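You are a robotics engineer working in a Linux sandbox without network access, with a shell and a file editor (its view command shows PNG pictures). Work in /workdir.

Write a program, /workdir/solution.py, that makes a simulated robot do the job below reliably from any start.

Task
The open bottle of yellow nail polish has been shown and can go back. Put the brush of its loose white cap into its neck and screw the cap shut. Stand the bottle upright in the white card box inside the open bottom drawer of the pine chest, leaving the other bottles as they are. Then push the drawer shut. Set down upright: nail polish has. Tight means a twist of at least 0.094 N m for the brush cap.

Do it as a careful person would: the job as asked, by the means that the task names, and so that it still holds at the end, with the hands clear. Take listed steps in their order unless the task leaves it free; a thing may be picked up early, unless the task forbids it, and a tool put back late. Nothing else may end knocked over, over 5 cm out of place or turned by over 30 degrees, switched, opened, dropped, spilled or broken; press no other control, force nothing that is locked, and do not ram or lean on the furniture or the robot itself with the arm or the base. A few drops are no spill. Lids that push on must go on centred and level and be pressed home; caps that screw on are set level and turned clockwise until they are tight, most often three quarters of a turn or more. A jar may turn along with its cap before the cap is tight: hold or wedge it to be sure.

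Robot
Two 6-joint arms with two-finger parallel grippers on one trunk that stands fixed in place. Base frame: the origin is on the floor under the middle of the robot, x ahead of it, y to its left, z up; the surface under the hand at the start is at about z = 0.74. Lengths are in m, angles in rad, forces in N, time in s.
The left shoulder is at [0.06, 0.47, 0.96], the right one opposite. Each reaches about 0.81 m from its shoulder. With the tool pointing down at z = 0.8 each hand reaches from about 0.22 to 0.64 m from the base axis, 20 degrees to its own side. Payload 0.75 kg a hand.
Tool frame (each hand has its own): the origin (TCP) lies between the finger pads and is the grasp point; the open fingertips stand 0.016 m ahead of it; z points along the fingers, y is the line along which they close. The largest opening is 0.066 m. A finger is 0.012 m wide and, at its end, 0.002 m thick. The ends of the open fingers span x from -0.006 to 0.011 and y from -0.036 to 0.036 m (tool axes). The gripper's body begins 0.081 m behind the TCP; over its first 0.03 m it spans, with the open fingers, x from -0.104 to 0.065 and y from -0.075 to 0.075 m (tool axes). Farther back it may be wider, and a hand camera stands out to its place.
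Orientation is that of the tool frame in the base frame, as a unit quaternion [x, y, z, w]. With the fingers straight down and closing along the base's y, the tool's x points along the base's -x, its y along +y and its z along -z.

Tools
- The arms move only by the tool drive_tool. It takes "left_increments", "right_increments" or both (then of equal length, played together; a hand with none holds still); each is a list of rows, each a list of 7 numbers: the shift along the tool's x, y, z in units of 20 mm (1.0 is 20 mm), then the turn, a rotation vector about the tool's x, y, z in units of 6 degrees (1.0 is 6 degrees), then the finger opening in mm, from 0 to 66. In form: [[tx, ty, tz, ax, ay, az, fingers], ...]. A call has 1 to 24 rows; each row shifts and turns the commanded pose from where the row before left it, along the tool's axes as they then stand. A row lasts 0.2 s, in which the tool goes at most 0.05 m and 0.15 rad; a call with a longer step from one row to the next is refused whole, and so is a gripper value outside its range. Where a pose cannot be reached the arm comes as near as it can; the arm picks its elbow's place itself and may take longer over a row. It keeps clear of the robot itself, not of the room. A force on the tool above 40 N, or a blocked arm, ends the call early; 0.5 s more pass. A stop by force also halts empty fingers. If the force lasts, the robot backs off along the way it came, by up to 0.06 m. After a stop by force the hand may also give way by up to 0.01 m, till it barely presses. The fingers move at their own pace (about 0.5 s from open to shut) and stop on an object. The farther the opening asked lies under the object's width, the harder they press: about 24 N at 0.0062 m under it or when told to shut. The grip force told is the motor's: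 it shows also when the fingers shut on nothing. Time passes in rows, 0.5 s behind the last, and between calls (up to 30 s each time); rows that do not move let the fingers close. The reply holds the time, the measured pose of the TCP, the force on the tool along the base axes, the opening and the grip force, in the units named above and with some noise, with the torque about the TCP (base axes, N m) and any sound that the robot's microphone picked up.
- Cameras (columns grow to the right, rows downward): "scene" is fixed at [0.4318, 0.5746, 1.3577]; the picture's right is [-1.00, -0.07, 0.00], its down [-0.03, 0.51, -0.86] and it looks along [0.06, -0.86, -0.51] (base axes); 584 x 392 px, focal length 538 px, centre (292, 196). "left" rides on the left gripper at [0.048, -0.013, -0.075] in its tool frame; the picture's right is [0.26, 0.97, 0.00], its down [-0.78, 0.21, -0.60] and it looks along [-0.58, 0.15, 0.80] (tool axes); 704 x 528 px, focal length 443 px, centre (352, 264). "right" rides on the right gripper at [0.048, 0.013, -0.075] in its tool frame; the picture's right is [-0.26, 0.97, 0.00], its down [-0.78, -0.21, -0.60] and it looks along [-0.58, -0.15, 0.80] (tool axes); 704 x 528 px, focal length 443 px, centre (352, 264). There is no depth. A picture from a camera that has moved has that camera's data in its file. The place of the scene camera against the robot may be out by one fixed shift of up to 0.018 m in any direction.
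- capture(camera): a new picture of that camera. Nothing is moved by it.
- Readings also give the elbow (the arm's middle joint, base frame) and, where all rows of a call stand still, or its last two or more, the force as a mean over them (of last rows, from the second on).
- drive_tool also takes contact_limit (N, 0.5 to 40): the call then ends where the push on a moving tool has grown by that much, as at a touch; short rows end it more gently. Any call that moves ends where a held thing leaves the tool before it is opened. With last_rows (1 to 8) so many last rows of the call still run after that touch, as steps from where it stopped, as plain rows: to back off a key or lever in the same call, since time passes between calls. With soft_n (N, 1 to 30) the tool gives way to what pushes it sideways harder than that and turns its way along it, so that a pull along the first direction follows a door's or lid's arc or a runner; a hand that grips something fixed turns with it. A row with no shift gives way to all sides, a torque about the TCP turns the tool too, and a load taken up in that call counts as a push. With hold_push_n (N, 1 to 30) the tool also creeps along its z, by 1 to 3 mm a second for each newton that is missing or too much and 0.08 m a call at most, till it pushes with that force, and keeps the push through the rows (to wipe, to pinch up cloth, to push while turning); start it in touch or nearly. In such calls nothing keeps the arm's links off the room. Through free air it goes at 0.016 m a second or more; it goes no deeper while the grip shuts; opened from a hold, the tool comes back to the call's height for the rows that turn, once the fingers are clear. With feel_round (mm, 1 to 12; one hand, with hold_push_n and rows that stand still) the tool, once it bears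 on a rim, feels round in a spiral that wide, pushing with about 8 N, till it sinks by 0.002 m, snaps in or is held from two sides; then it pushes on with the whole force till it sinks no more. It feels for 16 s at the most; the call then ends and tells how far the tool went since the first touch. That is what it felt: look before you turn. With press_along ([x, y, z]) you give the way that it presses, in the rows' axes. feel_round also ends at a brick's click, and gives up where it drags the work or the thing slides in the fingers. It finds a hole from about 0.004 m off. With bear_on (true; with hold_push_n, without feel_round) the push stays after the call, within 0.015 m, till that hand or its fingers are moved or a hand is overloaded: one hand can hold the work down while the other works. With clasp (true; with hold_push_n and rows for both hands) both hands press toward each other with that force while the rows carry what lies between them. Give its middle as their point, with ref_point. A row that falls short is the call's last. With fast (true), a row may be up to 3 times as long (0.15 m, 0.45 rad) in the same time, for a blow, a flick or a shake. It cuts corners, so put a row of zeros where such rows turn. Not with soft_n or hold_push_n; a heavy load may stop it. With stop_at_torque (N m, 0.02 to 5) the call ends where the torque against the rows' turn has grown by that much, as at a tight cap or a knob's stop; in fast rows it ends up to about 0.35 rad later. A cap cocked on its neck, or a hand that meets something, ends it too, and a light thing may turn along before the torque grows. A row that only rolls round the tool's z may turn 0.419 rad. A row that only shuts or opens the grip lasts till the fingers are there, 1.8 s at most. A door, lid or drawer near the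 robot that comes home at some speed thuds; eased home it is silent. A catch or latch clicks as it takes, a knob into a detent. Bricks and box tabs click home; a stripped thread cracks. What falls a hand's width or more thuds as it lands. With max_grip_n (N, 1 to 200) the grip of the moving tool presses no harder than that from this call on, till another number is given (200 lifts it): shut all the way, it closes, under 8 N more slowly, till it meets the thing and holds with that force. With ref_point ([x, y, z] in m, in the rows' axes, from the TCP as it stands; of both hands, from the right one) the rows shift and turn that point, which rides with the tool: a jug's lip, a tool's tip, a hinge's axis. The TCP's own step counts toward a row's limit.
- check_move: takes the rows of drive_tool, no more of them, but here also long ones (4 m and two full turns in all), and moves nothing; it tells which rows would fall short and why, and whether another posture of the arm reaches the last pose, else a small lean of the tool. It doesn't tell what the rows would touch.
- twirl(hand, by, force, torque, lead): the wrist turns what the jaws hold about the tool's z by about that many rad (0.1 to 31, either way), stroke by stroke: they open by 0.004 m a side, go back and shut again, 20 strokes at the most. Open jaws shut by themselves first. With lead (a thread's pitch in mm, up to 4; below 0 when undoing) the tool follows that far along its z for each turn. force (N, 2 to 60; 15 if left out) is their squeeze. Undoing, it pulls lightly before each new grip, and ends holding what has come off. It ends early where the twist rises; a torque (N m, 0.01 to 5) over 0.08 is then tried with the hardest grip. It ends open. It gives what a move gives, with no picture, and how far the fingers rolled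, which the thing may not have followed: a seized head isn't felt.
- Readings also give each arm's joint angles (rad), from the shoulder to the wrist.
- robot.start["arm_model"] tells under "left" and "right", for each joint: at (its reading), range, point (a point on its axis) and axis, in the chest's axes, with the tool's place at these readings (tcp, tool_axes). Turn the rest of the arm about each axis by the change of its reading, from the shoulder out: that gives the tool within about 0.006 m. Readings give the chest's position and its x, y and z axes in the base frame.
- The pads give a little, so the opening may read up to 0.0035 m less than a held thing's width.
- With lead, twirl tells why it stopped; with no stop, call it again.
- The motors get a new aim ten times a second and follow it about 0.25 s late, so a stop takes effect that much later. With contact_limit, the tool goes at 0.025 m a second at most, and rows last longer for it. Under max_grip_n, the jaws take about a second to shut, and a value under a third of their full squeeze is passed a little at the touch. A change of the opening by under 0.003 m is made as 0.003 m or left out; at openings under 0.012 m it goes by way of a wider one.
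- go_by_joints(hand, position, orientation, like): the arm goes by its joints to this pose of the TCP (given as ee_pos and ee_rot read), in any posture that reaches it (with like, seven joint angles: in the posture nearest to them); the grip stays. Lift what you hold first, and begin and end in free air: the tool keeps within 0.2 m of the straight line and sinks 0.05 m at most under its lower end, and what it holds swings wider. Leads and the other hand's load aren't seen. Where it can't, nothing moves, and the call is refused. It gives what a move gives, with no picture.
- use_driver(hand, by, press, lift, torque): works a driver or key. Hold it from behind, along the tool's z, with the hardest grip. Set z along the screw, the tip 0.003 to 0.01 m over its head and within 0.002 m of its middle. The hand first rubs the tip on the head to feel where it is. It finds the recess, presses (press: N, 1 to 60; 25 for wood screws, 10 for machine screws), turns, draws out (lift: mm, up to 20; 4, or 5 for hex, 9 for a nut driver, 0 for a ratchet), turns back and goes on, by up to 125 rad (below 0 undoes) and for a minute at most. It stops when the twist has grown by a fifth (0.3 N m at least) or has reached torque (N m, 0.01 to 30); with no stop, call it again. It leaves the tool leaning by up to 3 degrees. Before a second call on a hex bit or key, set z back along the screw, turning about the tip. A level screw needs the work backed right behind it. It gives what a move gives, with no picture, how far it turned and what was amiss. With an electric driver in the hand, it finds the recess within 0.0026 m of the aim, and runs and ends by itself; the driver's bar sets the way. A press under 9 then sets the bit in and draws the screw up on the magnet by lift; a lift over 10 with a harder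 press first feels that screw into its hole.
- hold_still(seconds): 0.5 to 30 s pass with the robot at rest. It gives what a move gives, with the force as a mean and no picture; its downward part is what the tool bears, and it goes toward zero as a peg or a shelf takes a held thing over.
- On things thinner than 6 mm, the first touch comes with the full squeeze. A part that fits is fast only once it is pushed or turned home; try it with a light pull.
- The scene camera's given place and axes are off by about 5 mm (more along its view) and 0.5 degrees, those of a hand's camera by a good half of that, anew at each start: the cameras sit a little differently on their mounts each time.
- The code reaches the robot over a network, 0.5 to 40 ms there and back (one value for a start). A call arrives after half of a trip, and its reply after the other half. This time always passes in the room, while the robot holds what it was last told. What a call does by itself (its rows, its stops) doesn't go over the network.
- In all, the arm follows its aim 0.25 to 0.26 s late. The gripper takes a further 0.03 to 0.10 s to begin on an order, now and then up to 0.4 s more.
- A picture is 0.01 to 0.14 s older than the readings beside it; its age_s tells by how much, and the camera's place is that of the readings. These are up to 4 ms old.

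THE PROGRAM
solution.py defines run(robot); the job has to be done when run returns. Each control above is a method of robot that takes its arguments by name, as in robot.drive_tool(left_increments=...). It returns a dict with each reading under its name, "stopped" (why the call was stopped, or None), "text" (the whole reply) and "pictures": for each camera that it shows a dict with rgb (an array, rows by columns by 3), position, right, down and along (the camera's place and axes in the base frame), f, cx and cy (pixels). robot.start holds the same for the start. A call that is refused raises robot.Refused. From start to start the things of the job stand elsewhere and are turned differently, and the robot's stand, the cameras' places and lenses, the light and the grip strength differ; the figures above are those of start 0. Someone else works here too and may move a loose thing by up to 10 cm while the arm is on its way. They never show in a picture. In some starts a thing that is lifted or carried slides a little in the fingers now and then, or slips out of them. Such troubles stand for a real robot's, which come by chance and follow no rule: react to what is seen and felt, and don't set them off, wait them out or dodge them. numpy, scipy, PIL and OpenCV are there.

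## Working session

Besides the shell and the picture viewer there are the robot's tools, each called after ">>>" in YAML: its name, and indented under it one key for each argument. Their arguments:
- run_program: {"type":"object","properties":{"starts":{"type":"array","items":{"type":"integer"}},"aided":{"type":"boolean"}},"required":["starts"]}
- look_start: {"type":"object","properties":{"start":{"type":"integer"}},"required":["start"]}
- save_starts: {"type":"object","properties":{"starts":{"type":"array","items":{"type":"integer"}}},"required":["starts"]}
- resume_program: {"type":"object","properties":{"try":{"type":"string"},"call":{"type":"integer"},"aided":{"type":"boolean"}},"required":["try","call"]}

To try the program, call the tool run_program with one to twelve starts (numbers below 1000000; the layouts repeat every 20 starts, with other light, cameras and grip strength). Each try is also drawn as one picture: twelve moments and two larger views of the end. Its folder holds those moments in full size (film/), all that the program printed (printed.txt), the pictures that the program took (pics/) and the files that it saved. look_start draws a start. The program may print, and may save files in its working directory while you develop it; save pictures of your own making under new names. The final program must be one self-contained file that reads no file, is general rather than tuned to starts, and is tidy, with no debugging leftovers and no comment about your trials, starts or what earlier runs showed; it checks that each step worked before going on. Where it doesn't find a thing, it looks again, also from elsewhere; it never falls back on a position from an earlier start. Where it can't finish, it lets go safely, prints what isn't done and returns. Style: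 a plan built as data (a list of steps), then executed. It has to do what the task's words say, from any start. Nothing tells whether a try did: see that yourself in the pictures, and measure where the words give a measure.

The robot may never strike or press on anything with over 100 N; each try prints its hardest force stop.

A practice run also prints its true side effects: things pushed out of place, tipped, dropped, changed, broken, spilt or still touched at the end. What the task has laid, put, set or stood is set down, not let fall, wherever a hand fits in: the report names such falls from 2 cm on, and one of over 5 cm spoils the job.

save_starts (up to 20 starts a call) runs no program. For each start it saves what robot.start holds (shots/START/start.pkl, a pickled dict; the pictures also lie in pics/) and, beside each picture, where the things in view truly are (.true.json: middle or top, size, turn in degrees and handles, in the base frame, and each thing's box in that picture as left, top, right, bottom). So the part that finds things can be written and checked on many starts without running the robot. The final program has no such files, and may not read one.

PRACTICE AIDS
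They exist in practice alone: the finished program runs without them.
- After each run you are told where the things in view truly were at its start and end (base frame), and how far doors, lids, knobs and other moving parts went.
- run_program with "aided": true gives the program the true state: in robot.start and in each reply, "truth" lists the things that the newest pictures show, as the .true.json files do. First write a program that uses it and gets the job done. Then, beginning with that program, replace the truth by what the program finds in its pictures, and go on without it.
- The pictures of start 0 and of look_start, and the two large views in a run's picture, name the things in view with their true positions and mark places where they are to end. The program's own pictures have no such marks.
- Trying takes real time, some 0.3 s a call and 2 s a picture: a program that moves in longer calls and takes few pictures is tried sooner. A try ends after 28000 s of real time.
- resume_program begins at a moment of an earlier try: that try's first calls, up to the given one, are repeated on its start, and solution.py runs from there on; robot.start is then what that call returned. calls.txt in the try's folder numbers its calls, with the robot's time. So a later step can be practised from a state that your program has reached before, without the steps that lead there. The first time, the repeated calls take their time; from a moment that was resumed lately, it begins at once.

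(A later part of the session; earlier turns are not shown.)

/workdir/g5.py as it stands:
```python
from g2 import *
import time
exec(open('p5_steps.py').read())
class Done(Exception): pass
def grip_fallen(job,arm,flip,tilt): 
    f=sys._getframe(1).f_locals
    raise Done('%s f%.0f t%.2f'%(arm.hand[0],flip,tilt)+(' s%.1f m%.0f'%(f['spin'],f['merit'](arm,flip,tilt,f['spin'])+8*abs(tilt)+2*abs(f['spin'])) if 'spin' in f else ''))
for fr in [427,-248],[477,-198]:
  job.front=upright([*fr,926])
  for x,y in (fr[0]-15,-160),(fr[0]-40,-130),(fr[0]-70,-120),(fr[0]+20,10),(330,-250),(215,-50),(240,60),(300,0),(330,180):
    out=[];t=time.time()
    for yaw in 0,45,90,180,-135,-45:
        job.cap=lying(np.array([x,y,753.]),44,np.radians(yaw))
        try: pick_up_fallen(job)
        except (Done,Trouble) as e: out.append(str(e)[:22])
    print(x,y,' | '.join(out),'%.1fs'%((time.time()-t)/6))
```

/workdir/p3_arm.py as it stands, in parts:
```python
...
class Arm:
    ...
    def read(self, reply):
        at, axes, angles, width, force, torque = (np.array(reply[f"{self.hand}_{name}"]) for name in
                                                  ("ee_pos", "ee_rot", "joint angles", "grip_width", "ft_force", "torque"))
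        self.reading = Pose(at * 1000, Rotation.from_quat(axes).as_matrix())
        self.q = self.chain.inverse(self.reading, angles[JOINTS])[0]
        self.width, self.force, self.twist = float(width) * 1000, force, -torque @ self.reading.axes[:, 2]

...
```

```bash
cd /workdir && cat p0_head.py p3_arm.py
```

```text
"""Cap the yellow nail polish, put it in the card box of the open drawer and shut the drawer.

Lengths are in mm and angles in rad, in the base frame as each arm reads it.
"""
import itertools
from collections import Counter, namedtuple
from contextlib import suppress

import cv2
import numpy as np
from scipy import ndimage
from scipy.spatial.transform import Rotation

UP = np.array([0.0, 0.0, 1.0])
TABLE = 740.0

Pose = namedtuple("Pose", "at axes")


class Trouble(Exception):
    """A step did not work out."""


def check(condition, trouble):
    if not condition:
        raise Trouble(trouble)


# ---------------------------------------------------------------- geometry

def unit(vector):
    vector = np.asarray(vector, float)
    return vector / np.linalg.norm(vector, axis=-1, keepdims=True)


def turn(vector):
    return Rotation.from_rotvec(vector).as_matrix()


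def rotvec(matrix):
    return Rotation.from_matrix(matrix).as_rotvec()


def upright(at, yaw=0.0):
    return Pose(np.array(at, float), turn(UP * yaw))


def down(yaw, pitch=0.0):
    """Tool axes with the fingers down; the side away from the camera faces `yaw`, and `pitch` tips the fingers that way."""
    return turn(UP * yaw) @ turn([0, -pitch, 0]) @ np.diag([-1.0, 1.0, -1.0])


def place(pose, points):
    return pose.at + np.asarray(points, float) @ pose.axes.T


def local(pose, points):
    return (np.asarray(points, float) - pose.at) @ pose.axes


def compose(pose, inner):
    return Pose(place(pose, inner.at), pose.axes @ inner.axes)


def relative(pose, other):
    return Pose(local(pose, other.at), pose.axes.T @ other.axes)


def difference(pose, other):
    return np.r_[pose.at - other.at, rotvec(pose.axes @ other.axes.T)]


def righting(pose):
    """The least turn that makes a thing upright."""
    axis = np.cross(pose.axes[:, 2], UP)
    return turn(axis / np.sinc(np.radians(lean(pose)) / np.pi))


def heading(vector):
    return float(np.arctan2(vector[1], vector[0]))


def lean(pose):
    """Degrees by which a thing is off upright."""
    return float(np.degrees(np.arccos(np.clip(pose.axes[2, 2], -1, 1))))


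def wrap(angle, period=2 * np.pi):
    return (angle + period / 2) % period - period / 2


def ring(radius, z, power=2.0, count=48):
    """A circle, or with a higher power a rounded square."""
    angle = np.linspace(0, 2 * np.pi, count, endpoint=False)
    flat = np.c_[np.cos(angle), np.sin(angle)]
    flat /= (np.abs(flat) ** power).sum(1, keepdims=True) ** (1 / power)
    return np.c_[radius * flat, np.full(count, z)]


def block(*spans):
    return np.array(list(itertools.product(*spans)), float)




# ---------------------------------------------------------------- the arms

JOINTS = [0, 1, 3, 4, 5, 6]
SHOULDER, ROLL = np.eye(6)[[1, 5]]
GRIP_FORCE, WIDE_OPEN = 24, 66.0
LEAST_BEND = 0.72                           # at a straighter elbow the joints' friction reads as a great force


class Stopped(Trouble):
    """The robot ended a move early."""


class Chain:
    """Kinematics of one arm."""

    def __init__(self, start, hand):
        model, origin = start["arm_model"][hand], np.array(start["chest position"]) * 1000
        self.rest, self.axes = np.array(model["at"])[JOINTS], unit(np.array(model["axis"])[JOINTS])
        self.points = np.array(model["point"])[JOINTS] * 1000 + origin
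        self.low, self.high = np.array(model["range"])[JOINTS].T
        tool_axes = Rotation.from_matrix(np.transpose(model["tool_axes"])).as_matrix()
        self.tool = Pose(np.array(model["tcp"]) * 1000 + origin, tool_axes)

    def forward(self, q):
        """The tool's pose and its Jacobian."""
        link, axes, points = upright([0, 0, 0]), [], []
        for axis, point, step in zip(self.axes, self.points, turn(self.axes * (q - self.rest)[:, None])):
            axes.append(link.axes @ axis)
            points.append(place(link, point))
            link = Pose(place(link, point - step @ point), link.axes @ step)
        tool = compose(link, self.tool)
        return tool, np.vstack([np.cross(axes, tool.at - points).T, np.transpose(axes)])

    def inverse(self, goal, q):
        """The joint angles near `q` for a pose, and by how much they miss it."""
        weight = np.array([1, 1, 1, 200, 200, 200.0])
        for _ in range(40):
            tool, jac = self.forward(q)
            miss, jac = difference(goal, tool) * weight, jac * weight[:, None]
            if abs(miss).max() < 0.01:
                break
            step = np.linalg.solve(jac.T @ jac + np.eye(6), jac.T @ miss)
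            q = np.clip(q + step * min(1, 0.3 / abs(step).max()), self.low, self.high)
        return q, np.linalg.norm(miss)


class Arm:
    """One arm. A joint moves only once its command leads it enough to beat its friction; the leads are learnt and fed forward.

    `skew` turns the tool's axes as they are read into those that the pictures show.
    """

    LEAD = np.array([[-3.5, 3.5], [-32, 6], [-10, 10], [-6, 6], [-7, 4], [-5, 5]]) * 1e-3
    PLAY = np.array([2.2, 12, 6.5, 4.5, 4, 6]) * 1e-3
    RISK = np.array([0.15, 0.5, 0.25, 0.2, 0.15, 0.2]) ** 2
    STIFFNESS = np.array([150, 150, 150, 20, 20, 10]) * 1e3

    def __init__(self, robot, hand):
        self.robot, self.hand, self.chain = robot, hand, Chain(robot.start, hand)
        self.skew = self.usual_skew = np.eye(3)
        self.lead, self.opening = self.LEAD.copy(), WIDE_OPEN
        self.read(robot.start)
        self.aim, self.adrift, self.fell_short = self.reading, True, False
        camera = View(robot.start["pictures"][hand]).camera
        self.lens = Pose(local(self.tool, camera.at), self.chain.tool.axes.T @ camera.axes)

    def call(self, control, **arguments):
        try:
            reply = getattr(self.robot, control)(**arguments)
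        except self.robot.Refused as refusal:
            raise Trouble(f"the {self.hand} hand's move was refused: {refusal}") from None
        self.read(reply)
        self.fell_short = f"{self.hand} hand out of reach" in reply["text"]
        if reply["stopped"] or self.fell_short:
            self.aim, self.adrift = self.reading, True
        if reply["stopped"]:
            raise Stopped(reply["stopped"])

    def read(self, reply):
        at, axes, angles, width, force, torque = (np.array(reply[f"{self.hand}_{name}"]) for name in
                                                  ("ee_pos", "ee_rot", "joint angles", "grip_width", "ft_force", "torque"))
        self.reading = Pose(at * 1000, Rotation.from_quat(axes).as_matrix())
        self.q = self.chain.inverse(self.reading, angles[JOINTS])[0]
        self.width, self.force, self.twist = float(width) * 1000, force, -torque @ self.reading.axes[:, 2]

    @property
    def tool(self):
        return Pose(self.reading.at, self.skew @ self.reading.axes)

    @property
    def yaw(self):
        return wrap(heading(self.tool.axes[:, 1]) - np.pi / 2)

    @property
    def grips(self):
        return self.opening == 0 and self.width > 10

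    @property
    def sideways(self):
        return self.reading.axes[2, 2] > -0.5

    def bearing(self, at):
        return heading(at - self.chain.points[0])

    def distance(self, at):
        return np.hypot(*(at - self.chain.points[0])[:2])

    def resting(self, q):
        """The command that holds the joints at `q`."""
        return q + self.lead.mean(1)

    def pushing(self, q, force):
        """The command that holds the joints at `q` while the tool pushes with this force."""
        return self.resting(q) + self.chain.forward(q)[1][:3].T @ force / self.STIFFNESS

    def swing(self, q):
        """Go to these joint angles in one move, which also makes the commanded pose known."""
        aim = self.chain.forward(self.resting(q))[0]
        self.call("go_by_joints", hand=self.hand, position=(aim.at / 1000).tolist(), like=np.insert(q, 2, 0.0).tolist(),
                  orientation=Rotation.from_matrix(aim.axes).as_quat().tolist())
        self.aim, self.adrift = aim, False

    def drive(self, rows, **options):
        for i in range(0, len(rows), 24):
            increments = [[*np.ravel(row).tolist(), self.opening] for row in rows[i:i + 24]]
            self.call("drive_tool", **{f"{self.hand}_increments": increments}, **options)
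            if self.fell_short:
                return

    def send(self, commands, **options):
        """Command these joint angles one after another."""
        if self.adrift:
            with suppress(Trouble):
                self.swing(self.q)
        rows, aim = [], self.aim
        for q in commands:
            start, aim = aim, self.chain.forward(q)[0]
            shift, spin = local(start, aim.at), rotvec(start.axes.T @ aim.axes)
            count = int(max(np.linalg.norm(shift) / 45, np.linalg.norm(spin) / 0.145)) + 1
            rows += [np.array([shift @ turn(spin * i / count) / 20, np.degrees(spin) / 6]) / count for i in range(count)]
        self.aim = aim
        self.drive(rows, **options)
        check(np.linalg.norm(aim.at - self.reading.at) < 45, f"the {self.hand} hand does not follow")

    def fingers(self, opening):
        self.opening = float(opening)
        self.drive(np.zeros((3, 6)), max_grip_n=GRIP_FORCE)

    def from_above(self, goal):
        """Rough joint angles for a pose with the fingers down."""
        bearing, side = self.bearing(goal.at), np.sign(self.chain.axes[0, 2])
        return np.array([side * bearing, 0.5, 1.2, 0, 1.4, side * wrap(bearing - heading(goal.axes[:, 1]) + np.pi / 2)])

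    def solve(self, goal, like=None):
        """Joint angles for a pose. Where it is too far off, the fingers lean outward as little as will do."""
        bearing, axes = self.bearing(goal.at), self.skew.T @ goal.axes
        for tilt in np.arange(0, 0.6, 0.025):
            leaning = Pose(goal.at, turn(tilt * np.array([np.sin(bearing), -np.cos(bearing), 0])) @ axes)
            for seed in (self.q, self.from_above(goal)) if like is None else (np.array(like, float),):
                q, miss = self.chain.inverse(leaning, seed)
                if miss < 0.3 and q[2] > LEAST_BEND:
                    return q
        raise Trouble(f"the {self.hand} hand does not reach {np.round(goal.at)}")

    def reaches(self, *path):
        """Whether the tool can go through these poses just as they are."""
        q = self.from_above(path[0])
        for goal in path:
            q, miss = self.chain.inverse(Pose(goal.at, self.skew.T @ goal.axes), q)
            if miss > 0.3 or q[2] < LEAST_BEND:
                return False
        return True

    def glide(self, goal, pace=25):
        """Go along a straight line, `pace` mm a row."""
        start, q0, q1 = self.reading.at, self.q, self.solve(goal)
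        count = int(max(np.linalg.norm(goal.at - start) / pace, abs(q1 - q0).max() / 0.13)) + 1
        path = [q0]
        for part in np.arange(1, count + 1) / count:
            q = q0 + (q1 - q0) * part
            path.append(self.chain.inverse(Pose(start + (goal.at - start) * part, self.chain.forward(q)[0].axes), q)[0])
        steps = np.diff(path, axis=0)
        commands = [q + self.lead_for(step * count) for q, step in zip(path, [steps[0], *steps])]
        self.send(commands + commands[-1:] * 2 + [self.resting(q1)])
        self.learn(np.where(abs(steps[-1]) > 0.002, steps[-1], 0), 0.5 * np.clip(q1 - self.q, -self.PLAY, self.PLAY))

    def shift(self, by, pace=25):
        self.glide(Pose(self.tool.at + by, self.tool.axes), pace)

    def roll(self, q, angle, force=(0, 0, 0)):
        """Turn the wrist alone, from the joint angles `q` on; clockwise is positive."""
        path = q + np.linspace(0, angle, int(abs(angle) / 0.14) + 2)[:, None] * ROLL
        self.send([self.pushing(step, np.array(force, float)) for step in [*path, path[-1]]])
        return path[-1]

    def dip(self, depth):
        """Lower the tool by the shoulder alone. The other joints stick, so its way is a known arc."""
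        q, step = self.q, SHOULDER * depth / self.distance(self.reading.at)
        others = self.chain.inverse(self.aim, q)[0]
        path = [q + step * part + self.lead_for(step) for part in (0, 0.25, 0.5, 0.75, 1, 1, 1)] + [self.resting(q + step)]
        self.send([np.where(SHOULDER, command, others) for command in path])
        self.learn(step, 0.5 * np.clip(q + step - self.q, -self.PLAY, self.PLAY))

    def slant(self, point):
        """The way of a point that rides with the tool, for each mm of a dip."""
        shift, spin = (self.chain.forward(self.q)[1] @ SHOULDER).reshape(2, 3)
        way = shift + np.cross(spin, point - self.reading.at)
        return way / -way[2]

    def lead_for(self, step):
        return np.where(abs(step) > 0.001, self.lead[range(6), (step > 0).astype(int)], self.lead.mean(1))

    def learn(self, step, change):
        self.lead[range(6), (step > 0).astype(int)] += (step != 0) * change * (not self.fell_short)
        self.lead = np.clip(self.lead, self.LEAD - 3 * self.PLAY[:, None], self.LEAD + 3 * self.PLAY[:, None])

    def settle(self, goal, across=0.5, along=1.5, degrees=0.7, beyond=0.0, way=-UP):
        """Nudge as few joints as will do, until the tool is within these bounds of the pose.

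        The bounds are for the point `beyond` the grasp point, and across and along a `way` down.
        """
        goal, gauge = self.chain.forward(self.solve(goal))[0], np.eye(6)
        gauge[:3, 3:] = np.cross(np.eye(3), goal.axes[:, 2] * beyond).T
        gauge[:2] += np.outer(way[:2], gauge[2])
        gauge /= np.r_[across, across, along, np.radians([degrees, degrees, 3 * degrees])][:, None]
        for _ in range(10):
            miss = gauge @ difference(goal, self.reading)
            if max(np.hypot(*miss[:2]), abs(miss[2]), np.hypot(*miss[3:5]), abs(miss[5])) < 1:
                return
            q, jac, choices = self.q, gauge @ self.chain.forward(self.q)[1], []
            for used in block(*[(0, 1)] * 6)[1:]:
                step = used * np.linalg.lstsq(jac * used, miss, rcond=1e-4)[0]
                choices.append((((jac @ step - miss) ** 2).sum() / 4 + self.RISK @ used, step))
            step = min(choices, key=lambda choice: choice[0])[1]
            self.send([q + step + self.lead_for(np.sign(step))] * 3 + [self.resting(q + step)])
            if self.fell_short:
                return
            short = q + step - self.q
            harder = np.sign(step) * (0.2 * self.PLAY + np.minimum(abs(step), 0.4 * self.PLAY))
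            self.learn(step, np.where(short * step > 0.7 * step ** 2, harder, 0.6 * np.clip(short, -self.PLAY, self.PLAY)))

    def move(self, goal, pace=10, **bounds):
        if np.linalg.norm(goal.at - self.tool.at) > 6 or abs(self.solve(goal) - self.q).max() > 0.05:
            self.glide(goal, pace)
        self.settle(goal, **bounds)

    def look(self):
        self.call("hold_still", seconds=0.5)
        view = View(self.robot.capture(camera=self.hand)["pictures"][self.hand])
        view.tool = Pose(self.tool.at, self.skew @ view.camera.axes @ self.lens.axes.T)
        view.camera = compose(view.tool, self.lens)
        return view

    def beyond_fingers(self, view):
        for cloud in finger_clouds(self.width):
            view.screen(place(view.tool, cloud))
        return view

    def correct(self, rotation, pose):
        """Add to the skew; gives a pose that has just been seen as it is then."""
        self.skew = rotation @ self.skew
        return Pose(self.tool.at + rotation @ (pose.at - self.tool.at), rotation @ pose.axes)

    def level(self, pose):
        """Learn the skew from a thing that stands upright."""
        return self.correct(righting(pose), pose)
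```

```bash
cd /workdir && cat p1_vision.py p2_things.py; cat mk.sh lc.sh
```

```text
# ---------------------------------------------------------------- fitting outlines to pictures

ANY_EDGE, DARK_INSIDE, LIGHT_INSIDE, YELLOW_INSIDE, PINE_INSIDE = range(5)
Fit = namedtuple("Fit", "pose score")
NOTHING = Fit(None, 0.0)


class View:
    """A picture with its camera's pose."""

    def __init__(self, picture):
        self.rgb = cv2.GaussianBlur(picture["rgb"].astype(np.float32), (0, 0), 0.7)
        self.focal, self.centre = picture["f"], np.array([picture["cx"], picture["cy"]]) - 0.5
        axes = Rotation.from_matrix(np.c_[picture["right"], picture["down"], picture["along"]]).as_matrix()
        self.camera = Pose(np.array(picture["position"]) * 1000, axes)
        self.tool = None
        self.clear = np.zeros(self.rgb.shape[:2], np.uint8)
        self.clear[3:-3, 3:-3] = 1

    def pixels(self, points):
        seen = local(self.camera, points)
        return self.centre + self.focal * seen[..., :2] / np.maximum(seen[..., 2:], 1.0)

    def at_height(self, pixels, z):
        flat = (np.asarray(pixels, float) - self.centre) / self.focal
        ray = np.concatenate([flat, np.ones_like(flat[..., :1])], -1) @ self.camera.axes.T
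        return self.camera.at + ray * (z - self.camera.at[2]) / ray[..., 2:]

    def sample(self, pixels, image=None):
        grid = np.asarray(pixels, np.float32).reshape(len(pixels), -1, 2)
        values = cv2.remap(self.rgb if image is None else image, grid[..., 0], grid[..., 1], cv2.INTER_LINEAR,
                           borderMode=cv2.BORDER_REPLICATE)
        return values.reshape(*np.shape(pixels)[:-1], -1)

    def shows(self, pixels):
        return self.sample(pixels, self.clear)[..., 0] > 0

    def screen(self, points):
        """Mark the part of the picture that a convex thing hides."""
        hull = cv2.convexHull(np.round(self.pixels(points)).astype(np.int32))
        cv2.fillConvexPoly(self.clear, hull, 0)
        cv2.polylines(self.clear, [hull], True, 0, 6)

    def curve(self, points, count, kind=ANY_EDGE):
        """Marks along a line in space: points, normals in the picture (to the left of its way) and kind of edge."""
        points = np.asarray(points, float)
        steps = np.diff(self.pixels(points), axis=0)
        length = np.linalg.norm(steps, axis=1) + 1e-9
        along = (np.arange(count) + 0.5) / count * length.sum()
        i = np.searchsorted(np.cumsum(length), along)
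        part = 1 + (along - np.cumsum(length)[i]) / length[i]
        return (points[i] + part[:, None] * (points[i + 1] - points[i]),
                steps[i][:, ::-1] * [1, -1] / length[i, None], np.full(count, kind))

    def silhouette(self, cloud, count, kind=ANY_EDGE):
        hull = cv2.convexHull(self.pixels(cloud).astype(np.float32), returnPoints=False).ravel()
        return self.curve(cloud[np.r_[hull, hull[0]]], count, kind)


def joined(*marks):
    return tuple(np.concatenate(part) for part in zip(*marks))


def contrast(change, kinds):
    """How well a change of colour, from inside to outside, suits each kind of edge."""
    light = change.mean(-1)
    yellow = change[..., 2] - change[..., :2].mean(-1)
    pine = change[..., 2] - change[..., 0]
    return np.choose(kinds, [np.sqrt((change ** 2).mean(-1)), light, -light, yellow, pine]).clip(0)


def find_edges(view, pixels, normals, kinds, reach):
    """How far along its normal the edge of each mark lies, and how clear it is (0 to 1)."""
    way = np.arange(-reach - 1, reach + 1.01, 0.5)
    line = pixels[:, None] + way[:, None] * normals[:, None]
    profile = sum(view.sample(line + aside * (normals[:, ::-1] * [1, -1])[:, None]) for aside in (-1, 0, 1)) / 3
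    slope, way = contrast(profile[:, 2:] - profile[:, :-2], kinds[:, None]), way[2:-2]
    before, here, after = slope[:, :-2], slope[:, 1:-1], slope[:, 2:]
    peaks = here * ((here >= before) & (here >= after) & view.shows(line[:, 2:-2]))
    top = np.arange(len(pixels)), np.argmax(peaks * np.exp(-0.5 * (way / reach) ** 2), 1)
    bend = np.minimum(before[top] - 2 * here[top] + after[top], -1e-6)
    return way[top[1]] + 0.25 * np.clip((before[top] - after[top]) / bend, -1, 1), np.minimum(peaks[top] / 5, 1)


def refine(view, outline, guess, spread, reaches=(6, 4, 3, 2, 2)):
    """Fit a thing's outline to the picture. `spread` tells how far the guess may be off: in x, y, z and about them."""
    pose, stiff = guess, 1 / np.array(spread, float) ** 2
    for reach in reaches:
        points, normals, kinds = outline(view, pose)
        pixels, seen = view.pixels(points), local(view.camera, points)
        offset, weight = find_edges(view, pixels, normals, kinds, reach)
        grad = np.c_[normals, -(normals * seen[:, :2]).sum(1) / seen[:, 2]] * view.focal / seen[:, 2:] @ view.camera.axes.T
        jac = np.c_[grad, np.cross(points - pose.at, grad)]
        gone, step = difference(pose, guess), np.zeros(6)
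        for scale in np.geomspace(reach, max(0.4, reach / 6), 5):
            trust = weight / (1 + ((offset - jac @ step) / scale) ** 2)
            step = np.linalg.solve(jac.T * trust @ jac + np.diag(stiff), jac.T * trust @ offset - stiff * gone)
        pose = Pose(pose.at + step[:3], turn(step[3:]) @ pose.axes)
    shown = view.shows(pixels)
    return Fit(pose, float((weight * (abs(offset - jac @ step) < 1))[shown].sum() / max(shown.sum(), 0.3 * len(shown))))


def search(view, outline, poses, shifts, step=2):
    """Each of the poses, shifted to where its outline fits best within about `step` pixels. The best come first."""
    soft, fits = cv2.GaussianBlur(view.rgb, (0, 0), 0.6 * step), []
    for pose in poses:
        points, normals, kinds = outline(view, pose)
        pixels = view.pixels(points + shifts[:, None])
        change = view.sample(pixels + 0.75 * step * normals, soft) - view.sample(pixels - 0.75 * step * normals, soft)
        shown, strength = view.shows(pixels), contrast(change, kinds)
        score = (strength / (strength + 6) * shown).sum(1) / np.maximum(shown.sum(1), 0.5 * len(points))
        fits.append(Fit(Pose(pose.at + shifts[np.argmax(score)], pose.axes), score.max()))
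    return [fit.pose for fit in sorted(fits, key=lambda fit: -fit.score)]


def across(view, at, slack, step):
    """Shifts across the line of sight to a place, `step` pixels apart."""
    ray = at - view.camera.at
    side, spacing = unit(np.cross(ray, view.camera.axes[:, 1])), step * np.linalg.norm(ray) / view.focal
    grid = block(*[spacing * np.arange(-round(slack / spacing), slack / spacing + 0.5)] * 2)
    return grid[np.hypot(*grid.T) < slack + spacing] @ [side, unit(np.cross(ray, side))]


def best(fits):
    return max(fits, key=lambda fit: fit.score, default=NOTHING)


def spot(view, outline, guesses, slack, deep, tilt, twist=0.1):
    """Fit a thing that is near one of the guesses: within `slack` of it across the view and `deep` along it."""
    at = guesses[0].at
    ray, distance = unit(at - view.camera.at), np.linalg.norm(at - view.camera.at)
    stride, step = distance ** 2 / (10 * view.focal), max(2, slack * view.focal / distance / 16)
    deeper = stride * np.arange(-round(deep / stride), deep / stride + 0.5)
    poses = search(view, outline, [Pose(guess.at + ray * d, guess.axes) for guess in guesses for d in deeper],
                   across(view, at, slack, step), step)
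    fit = best(refine(view, outline, pose, [slack, slack, deep, tilt, tilt, twist], (2 * step, 4, 3, 2, 2))
               for pose in [guesses[0], *poses[:6]])
    if step > 3:
        return spot(view, outline, [compose(fit.pose, relative(guesses[0], guess)) for guess in guesses], 5, deep, tilt, twist)
    return fit


# ---------------------------------------------------------------- the things, and how they look

# The pose of the cap is at the middle of its top, that of the bottle at the middle of its foot, that of the box at the
# middle of its rim, and that of the drawer at the middle of its front's upper outer edge, with x into the chest.
SKIRT_LENGTH, STEM_LENGTH, CAP_LENGTH = 27.65, 47.4, 58.4
NECK_HEIGHT, LOOSE_HEIGHT, SHUT_HEIGHT = 50.0, 70.2, 67.4
CAP_RADIUS, BODY_HALF = 8.7, 13.0
BOX_RIM, BOX_DEPTH, BOX_HALF, FRONT_TOP = 96.0, 34.0, np.array([30.2, 98.6]), TABLE + 186
CAP = np.vstack([ring(8.7, 0), ring(8.78, -SKIRT_LENGTH)])
BRUSH = np.vstack([ring(2.4, -SKIRT_LENGTH), ring(2.4, -CAP_LENGTH)])
POLISH = np.vstack([ring(half, z, 3.94) for half, z in
                    ((7.39, 9.6), (7.99, 11.6), (10.05, 22.0), (10.33, 31.4), (9.82, 34.3), (9.17, 36.1))])
GLASS = np.vstack([ring(12.9, 2.1, 6.55), ring(12.18, 37.7, 6.55)])
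NECK = np.vstack([ring(6.08, 41.8), ring(6.01, 47.6)])
FRONT = block([0, 17.3], [-170, 170], [-148, 0])


def finger_clouds(opening):
    """Corners of the two fingers in the tool's frame."""
    corners = np.array([[8.2, 0, 16], [-1.65, 0, 16], [8.2, 1.83, 16], [-1.65, 1.83, 16],
                        [20, 0, -44], [20, 27.7, -44], [-19.3, 4.8, -34], [-19.3, 23, -34]])
    return [(corners + [0, opening / 2, 0]) * [1, side, 1] for side in (-1, 1)]


def fingertips_outline(opening):
    edge = np.array([[12.11, 10.44, -4], [8.2, 1.83, 16], [8.2, 0, 16], [-1.65, 0, 16], [-8.72, 1.91, -4]])
    edges = [((edge + [0, opening / 2, 0]) * [1, side, 1])[::-side] for side in (-1, 1)]
    return lambda view, tool: joined(*[view.curve(place(tool, edge), 44, DARK_INSIDE) for edge in edges])


def cap_outline(view, pose):
    cloud = place(pose, CAP)
    return joined(view.silhouette(cloud, 72), view.curve(cloud[np.r_[:48, 0]], 36))


def body_outline(view, pose):
    return joined(view.silhouette(place(pose, POLISH), 60, YELLOW_INSIDE), view.silhouette(place(pose, GLASS), 60))


def bottle_outline(view, pose):
    return joined(body_outline(view, pose), view.silhouette(place(pose, NECK), 48))


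def brush_cap_outline(view, pose):
    return joined(view.silhouette(place(pose, CAP), 72), view.silhouette(place(pose, BRUSH), 36))


def capped_outline(view, pose):
    foot = Pose(place(pose, [0, 0, -SHUT_HEIGHT - 0.5]), pose.axes)
    return joined(view.silhouette(place(pose, CAP), 72), body_outline(view, foot))


def front_outline(view, pose):
    corners = place(pose, FRONT)
    hull = cv2.convexHull(view.pixels(corners).astype(np.float32), returnPoints=False).ravel()
    return joined(*[view.curve(corners[[a, b]], 20, PINE_INSIDE) for a, b in zip(hull, np.roll(hull, -1))])


def box_outline(view, pose):
    corners = np.array([[-1, -1, 0], [-1, 1, 0], [1, 1, 0], [1, -1, 0], [-1, -1, 0]])
    rims = place(pose, corners * [*BOX_HALF, 0]), place(pose, corners[::-1] * [*BOX_HALF - 2.1, 0])
    return joined(*[view.curve(rim[i:i + 2], 20, LIGHT_INSIDE) for rim in rims for i in range(4)])


def quarter_turns(pose):
    """The turns to try for the square bottle."""
    return [Pose(pose.at, pose.axes @ turn(UP * yaw)) for yaw in np.radians(np.arange(0, 90, 10))]


def lying(at, length, yaw):
    """The pose of a cap that lies with the point `length` below its top at this place."""
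    axes = turn(UP * yaw) @ turn([0, np.pi / 2, 0])
    return Pose(at + axes[:, 2] * length, axes)


def lyings(at, length):
    return [lying(at, length, yaw) for yaw in np.radians(np.arange(0, 360, 15))]


def leanings(pose, angle, length=0.0):
    """The tilts to try for a thing, about the point `length` down its axis."""
    pivot, tilts = place(pose, -UP * length), turn(np.vstack([np.zeros(3), ring(angle, 0, count=6)]))
    return [Pose(pivot + tilt @ (pose.at - pivot), tilt @ pose.axes) for tilt in tilts]


def white(rgb):
    return rgb.min(-1)


def yellow(rgb):
    red, green, blue = np.moveaxis(rgb, -1, 0)
    return (green - blue - 1.5 * abs(red - green)) / (green + 20)


def patches(view, colour, z, front, count=5):
    """The most marked small patches of a colour on the table before the robot."""
    grid = np.stack(np.meshgrid(np.arange(140, 560, 2.0), np.arange(-320, 260, 2.0), [z]), -1)[:, :, 0]
    pixels, beside = view.pixels(grid), local(front, grid)
    level = ndimage.gaussian_filter(colour(view.sample(pixels)), 1.5)
    level -= ndimage.grey_opening(level, 19)
    level = ndimage.gaussian_filter(level, 2) * view.shows(pixels) * ((beside[..., 0] < 0) | (abs(beside[..., 1]) > 170))
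    peaks = (level == ndimage.maximum_filter(level, 13)) & (level > 0)
    return grid[peaks][np.argsort(-level[peaks])[:count]]


def on_table(view, fit, height):
    """Of a thing seen from afar the direction is surer than the distance."""
    if fit.pose is None or abs(fit.pose.at[2] - TABLE - height) > 30:
        return NOTHING
    return Fit(Pose(view.at_height(view.pixels(fit.pose.at), TABLE + height), fit.pose.axes), fit.score)


def find_cap(view, front):
    return best(on_table(view, spot(view, cap_outline, [upright(at + UP * 12)], 10, 10, 0.03), CAP_LENGTH)
                for at in patches(view, white, TABLE + CAP_LENGTH - 12, front))


def find_bottle(view, front):
    return best(on_table(view, spot(view, body_outline, quarter_turns(upright(at - UP * 24)), 10, 10, 0.03), 0)
                for at in patches(view, yellow, TABLE + 24, front, 2))


def find_fallen_cap(view, front, bottle):
    return best(on_table(view, spot(view, brush_cap_outline, lyings(at, 14), 8, 6, 0.03, 0.2), CAP_RADIUS)
                for at in patches(view, white, TABLE + CAP_RADIUS, front) if np.linalg.norm(at - bottle.at) > 30)


def find_fallen_bottle(view, front):
    return best(on_table(view, spot(view, capped_outline, lyings(at, 44), 8, 6, 0.03, 0.2), BODY_HALF)
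                for at in patches(view, yellow, TABLE + BODY_HALF, front, 2))


def find_front(view):
    shifts = block(*[range(-12, 13, 3)] * 2, [0])
    rows = [[upright([x, y, FRONT_TOP], yaw) for x, yaw in block(range(360, 600, 20), (-0.08, 0, 0.08))]
            for y in range(-400, -90, 25)]
    return best(spot_front(view, search(view, front_outline, poses, shifts, 4)[0]) for poses in rows)


def spot_front(view, guess):
    return refine(view, front_outline, guess, [20, 20, 10, 0.05, 0.05, 0.1], (20, 14, 10, 6, 4, 3, 2))


def find_box(view, front):
    poses = [Pose(place(front, [x, y, TABLE + BOX_RIM - FRONT_TOP]), front.axes @ turn(UP * yaw))
             for x, y, yaw in block((60, 85), range(-60, 61, 20), np.arange(-0.18, 0.19, 0.03))]
    return spot_box(view, search(view, box_outline, poses, block(*[range(-13, 14)] * 2, [0]))[0])


def spot_box(view, guess):
    return best(refine(view, box_outline, Pose(place(guess, shift), guess.axes), [10, 10, 6, 0.01, 0.01, 0.05], (4, 3, 3, 2, 2))
                for shift in block((-4, 0, 4), range(-21, 22, 3), [0]))


def free_place(view, box):
    """The middle of the longest bare stretch of the box's floor, in the box's frame, and the stretch's length."""
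    along = np.arange(8 - BOX_HALF[1], BOX_HALF[1] - 8, 1.0)
    grid = np.stack(np.meshgrid(np.arange(-16, 17, 1.0), along, [-BOX_DEPTH]), -1)[:, :, 0]
    floor = np.log(view.sample(view.pixels(place(box, grid))) + 30)
    busy = np.abs(ndimage.gaussian_filter(floor, (1, 1, 0)) - ndimage.gaussian_filter(floor, (4, 4, 0)))[:, 3:-3].max((1, 2))
    room = ndimage.distance_transform_edt(np.r_[False, busy < 0.08, False])[1:-1]
    return np.array([0, along[np.argmax(room)], -BOX_DEPTH]), 2 * room.max()


def is_flush(view, front):
    """Only a front that is flush with the chest shows the thin dark gaps at both its sides."""
    def shade(side):
        pixels = view.pixels(place(front, block([0], side * np.arange(150, 195, 0.5), range(-140, -50, 5))).reshape(90, -1, 3))
        light = view.sample(pixels)[..., 0] + 5
        shown = ndimage.minimum_filter(view.shows(pixels), (21, 1))
        darkest = np.where(shown, light / ndimage.grey_closing(light, (21, 1)), 1).min(0)
        return np.percentile(darkest, 35)
    return max(shade(-1), shade(1)) < 0.55
#!/bin/bash
# mk.sh [final | RUN CALL]
cd /workdir; cat p0_head.py p1_vision.py p2_things.py p3_arm.py p4_skills.py p5_steps.py > solution.py
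if [ "$1" != final ]; then cat dev.py >> solution.py; if [ -n "$2" ]; then echo "RESUME='$*'.split()" >> solution.py; else echo "RESUME=None" >> solution.py; fi; fi
python -c "import ast;ast.parse(open('solution.py').read())"
python chk.py
#!/bin/bash
# compact log without pushes, rolls and finder noise
sed 's/skew.*F \[/F[/; s/  */ /g; s/\[ /[/g' runs/$1/dev.txt | grep -v "^ push\|^ roll\|^ box\|^ settle 0" | sed 's/\] \[-[0-9 -]*\]$/]/' | cut -c1-150 | awk '/^== 3 /{f=1} /^== ([4-9]|1[0-9]) /{f=0} !(f && /^ (cap|bottle|brush|lying) 0\.[0-5]/)'
```

```bash
cd /workdir && python - <<'E'
s=open('g5.py').read()
s=s.replace("for fr in [427","import g2; g2.grip_fallen=grip_fallen\nfor fr in [427",1)
open('g5.py','w').write(s)
E
python g5.py
```

```text
412 -160 r f3 t-0.60 s0.0 m-19 | r f3 t-0.60 s1.2 m-2 | r f3 t-0.60 s-0.8 m-4 | r f0 t-0.75 s0.8 m-6 | r f0 t-0.60 s-0.4 m-9 | r f0 t-0.45 s-0.8 m-5 0.3s
387 -130 r f0 t-0.30 s-1.2 m6 | r f3 t-0.45 s-1.2 m9 | r f3 t-0.45 s-1.2 m12 | r f3 t-0.30 s-0.8 m-5 | r f0 t-0.45 s-0.8 m9 | r f0 t-0.30 s-0.4 m2 0.3s
357 -120 r f0 t0.00 s0.0 m9 | r f3 t-0.30 s-0.8 m12 | r f0 t-0.30 s0.8 m12 | r f3 t-0.15 s-1.2 m11 | r f3 t-0.15 s0.4 m12 | r f0 t-0.15 s-0.4 m12 0.2s
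447 10 l f3 t-0.15 s0.0 m12 | l f3 t-0.15 s0.0 m12 | l f3 t-0.30 s-0.8 m12 | l f0 t-0.15 s0.0 m12 | l f0 t-0.15 s0.0 m12 | r f0 t-0.30 s-1.2 m12 0.3s
330 -250 r f3 t-0.45 s1.2 m6 | r f3 t-0.15 s0.0 m10 | r f0 t-0.30 s0.8 m11 | r f0 t-0.60 s1.2 m12 | r f0 t-0.30 s0.0 m12 | r f0 t-0.15 s-0.4 m12 0.3s
215 -50 l f0 t0.15 s0.0 m12 | l f0 t0.45 s0.0 m12 | l f0 t0.45 s0.0 m12 | l f3 t0.15 s0.0 m12 | l f0 t0.45 s0.0 m12 | r f0 t0.45 s0.0 m12 0.2s
240 60 l f0 t0.00 | l f0 t0.15 s0.0 m12 | l f0 t0.15 s0.0 m12 | l f3 t0.00 s0.0 m12 | l f0 t0.15 s0.0 m12 | l f0 t0.15 s0.0 m12 0.2s
300 0 l f0 t0.00 | l f0 t0.00 | l f0 t0.00 | l f0 t0.00 | l f0 t0.00 | l f0 t0.00 0.0s
330 180 l f0 t0.00 | l f0 t0.00 | l f0 t0.00 | l f0 t0.00 | l f0 t0.00 | l f0 t0.00 0.0s
462 -160 r f0 t-0.60 s1.2 m-4 | r f3 t-0.60 s0.0 m-16 | r f3 t-0.45 s0.0 m-11 | r f0 t-0.75 s-0.4 m-8 | r f0 t-0.60 s0.0 m-10 | r f3 t-0.60 s0.8 m-4 0.3s
437 -130 r f0 t-0.60 s1.2 m8 | r f3 t-0.60 s1.2 m4 | r f0 t-0.45 s0.8 m12 | r f0 t-0.75 s0.8 m0 | r f0 t-0.60 s-0.8 m7 | r f0 t-0.30 s-0.4 m2 0.3s
407 -120 r f0 t-0.15 s-1.2 m12 | r f3 t-0.45 s-0.8 m12 | r f0 t-0.30 s0.0 m12 | r f3 t-0.15 s-0.8 m11 | r f0 t-0.45 s-0.4 m12 | r f0 t-0.15 s-0.4 m12 0.3s
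497 10 l f3 t-0.45 s0.0 m-7 | l f3 t-0.60 s-0.8 m-6 | r f0 t-0.60 s1.2 m7 | l f0 t-0.60 s0.0 m-7 | r f3 t-0.60 s0.8 m-9 | r f0 t-0.60 s-0.8 m-5 0.3s
330 -250 r f0 t0.00 s0.0 m12 | r f0 t0.00 s0.4 m12 | r f0 t0.00 s0.0 m12 | r f3 t0.00 s0.0 m12 | r f3 t0.00 s0.4 m12 | r f0 t0.00 s0.0 m12 0.3s
215 -50 l f0 t0.15 s0.0 m12 | l f0 t0.45 s0.0 m12 | l f0 t0.45 s0.0 m12 | l f3 t0.15 s0.0 m12 | l f0 t0.45 s0.0 m12 | r f0 t0.45 s0.0 m12 0.2s
240 60 l f0 t0.00 | l f0 t0.15 s0.0 m12 | l f0 t0.15 s0.0 m12 | l f3 t0.00 s0.0 m12 | l f0 t0.15 s0.0 m12 | l f0 t0.15 s0.0 m12 0.2s
300 0 l f0 t0.00 | l f0 t0.00 | l f0 t0.00 | l f0 t0.00 | l f0 t0.00 | l f0 t0.00 0.0s
330 180 l f0 t0.00 | l f0 t0.00 | l f0 t0.00 | l f0 t0.00 | l f0 t0.00 | l f0 t0.00 0.0s
```

```bash
cd /workdir && ./mk.sh fresh 203 screwed && tail -3 solution.py
```

```text
    except Exception: print('CRASH in',CUR[0],''.join(traceback.format_exc().splitlines(True)[-7:]))
    finally: pickle.dump(LOG,open('log.pkl','wb'));print('END call',NCALL[0],'t',CLOCK[0])
RESUME='fresh 203 screwed'.split()
```

>>> resume_program:
  try: "038_start203"
  call: 323
  aided: true

```text
start 203: the program ran to its end; ended at 1232 s after 401 calls; force stops 0; side effects: none; picture: runs/042_start203/film.png
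truly, at the start (base frame, m): nail polish bottle middle [0.323, -0.094, 0.765], turned 21.0 degrees; white card box top [0.485, -0.202, 0.802], turned -93.0 degrees; bottom drawer middle [0.593, -0.248, 0.831], slid to 0.253 (shut 0.0, open 0.27); brush cap middle [0.495, -0.362, 0.836], turned -60.0 degrees; brush cap middle [0.467, -0.279, 0.84], turned -94.0 degrees; brush cap middle [0.495, -0.271, 0.84], turned -94.0 degrees; brush cap middle [0.28, 0.0, 0.769], turned -90.0 degrees; brush cap middle [0.531, -0.319, 0.833], turned -120.0 degrees; brush cap middle [0.544, -0.362, 0.833], turned -90.0 degrees; brush cap middle [0.539, -0.294, 0.833], turned -50.0 degrees; brush cap middle [0.542, -0.266, 0.843], turned -98.0 degrees; nail polish bottle middle [0.495, -0.362, 0.823], turned -60.0 degrees; brush cap middle [0.557, -0.313, 0.833], turned -90.0 degrees; nail polish bottle middle [0.467, -0.279, 0.827], turned -94.0 degrees; brush cap middle [0.576, -0.344, 0.834], turned -90.0 degrees; nail polish bottle middle [0.495, -0.271, 0.827], turned -94.0 degrees
truly, at the end (base frame, m): nail polish bottle middle [0.743, -0.177, 0.827], turned 172.0 degrees; bottom drawer middle [0.846, -0.248, 0.831], slid to -0.0 (shut 0.0, open 0.27); brush cap middle [0.44, 0.365, 0.779], turned -90.0 degrees; brush cap middle [0.41, 0.42, 0.779], turned -90.0 degrees; settled polish bottle middle [0.44, 0.365, 0.765], turned -90.0 degrees; settled polish bottle middle [0.41, 0.42, 0.765], turned -90.0 degrees; face cloth middle [0.252, 0.538, 0.743], its own corners [[0.13, 0.64, 0.744], [0.148, 0.424, 0.743], [0.367, 0.44, 0.743], [0.35, 0.657, 0.743]], 100% lying open; nail dryer middle [0.522, 0.24, 0.802], turned -90.0 degrees; nail dryer switch middle [0.555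, 0.19, 0.758], turned to -11.0 degrees (shut -11.0, open 11.0); swatch plate middle [0.4, 0.04, 0.745], turned -90.0 degrees; mixer cup middle [0.582, 0.46, 0.796], turned to 0.0 degrees (shut 0.0, open 360.0); polish mixer middle [0.57, 0.46, 0.761], turned -90.0 degrees; buffing block middle [0.48, 0.04, 0.752], turned -86.0 degrees
truly, parts that move: bottom drawer slides from 0 (shut) to 270 (open) mm: 253 at the start, -0 to 253 on the way, -0 at the end; dryer fan turns from 0 (shut) to 360 (open) degrees: 0 at the start, 0 to 0 on the way, 0 at the end; mix key slides from 0 (shut) to 2 (open) mm: -0 at the start, -0 to -0 on the way, -0 at the end; nail dryer switch turns from -11 (shut) to 11 (open) degrees: -11 at the start, -11 to -11 on the way, -11 at the end; mixer cup turns from 0 (shut) to 360 (open) degrees: 0 at the start, 0 to 0 on the way, 0 at the end
Could not bring it upright: the fingers do not line up with the cap
STOP stopped in row 19 (right hand): the force on the tool changed by as much as was asked; the commanded pose now lies on the row's line, as far along as the tool got
Could not push the drawer shut: the drawer's front is not flush with the chest
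STOP stopped in row 22 (right hand): the force on the tool changed by as much as was asked; the commanded pose now lies on the row's line, as far along as the tool got
The bottle is shut tight and stands in the card box, and the drawer is shut.
END call 401 t 1232.3
```

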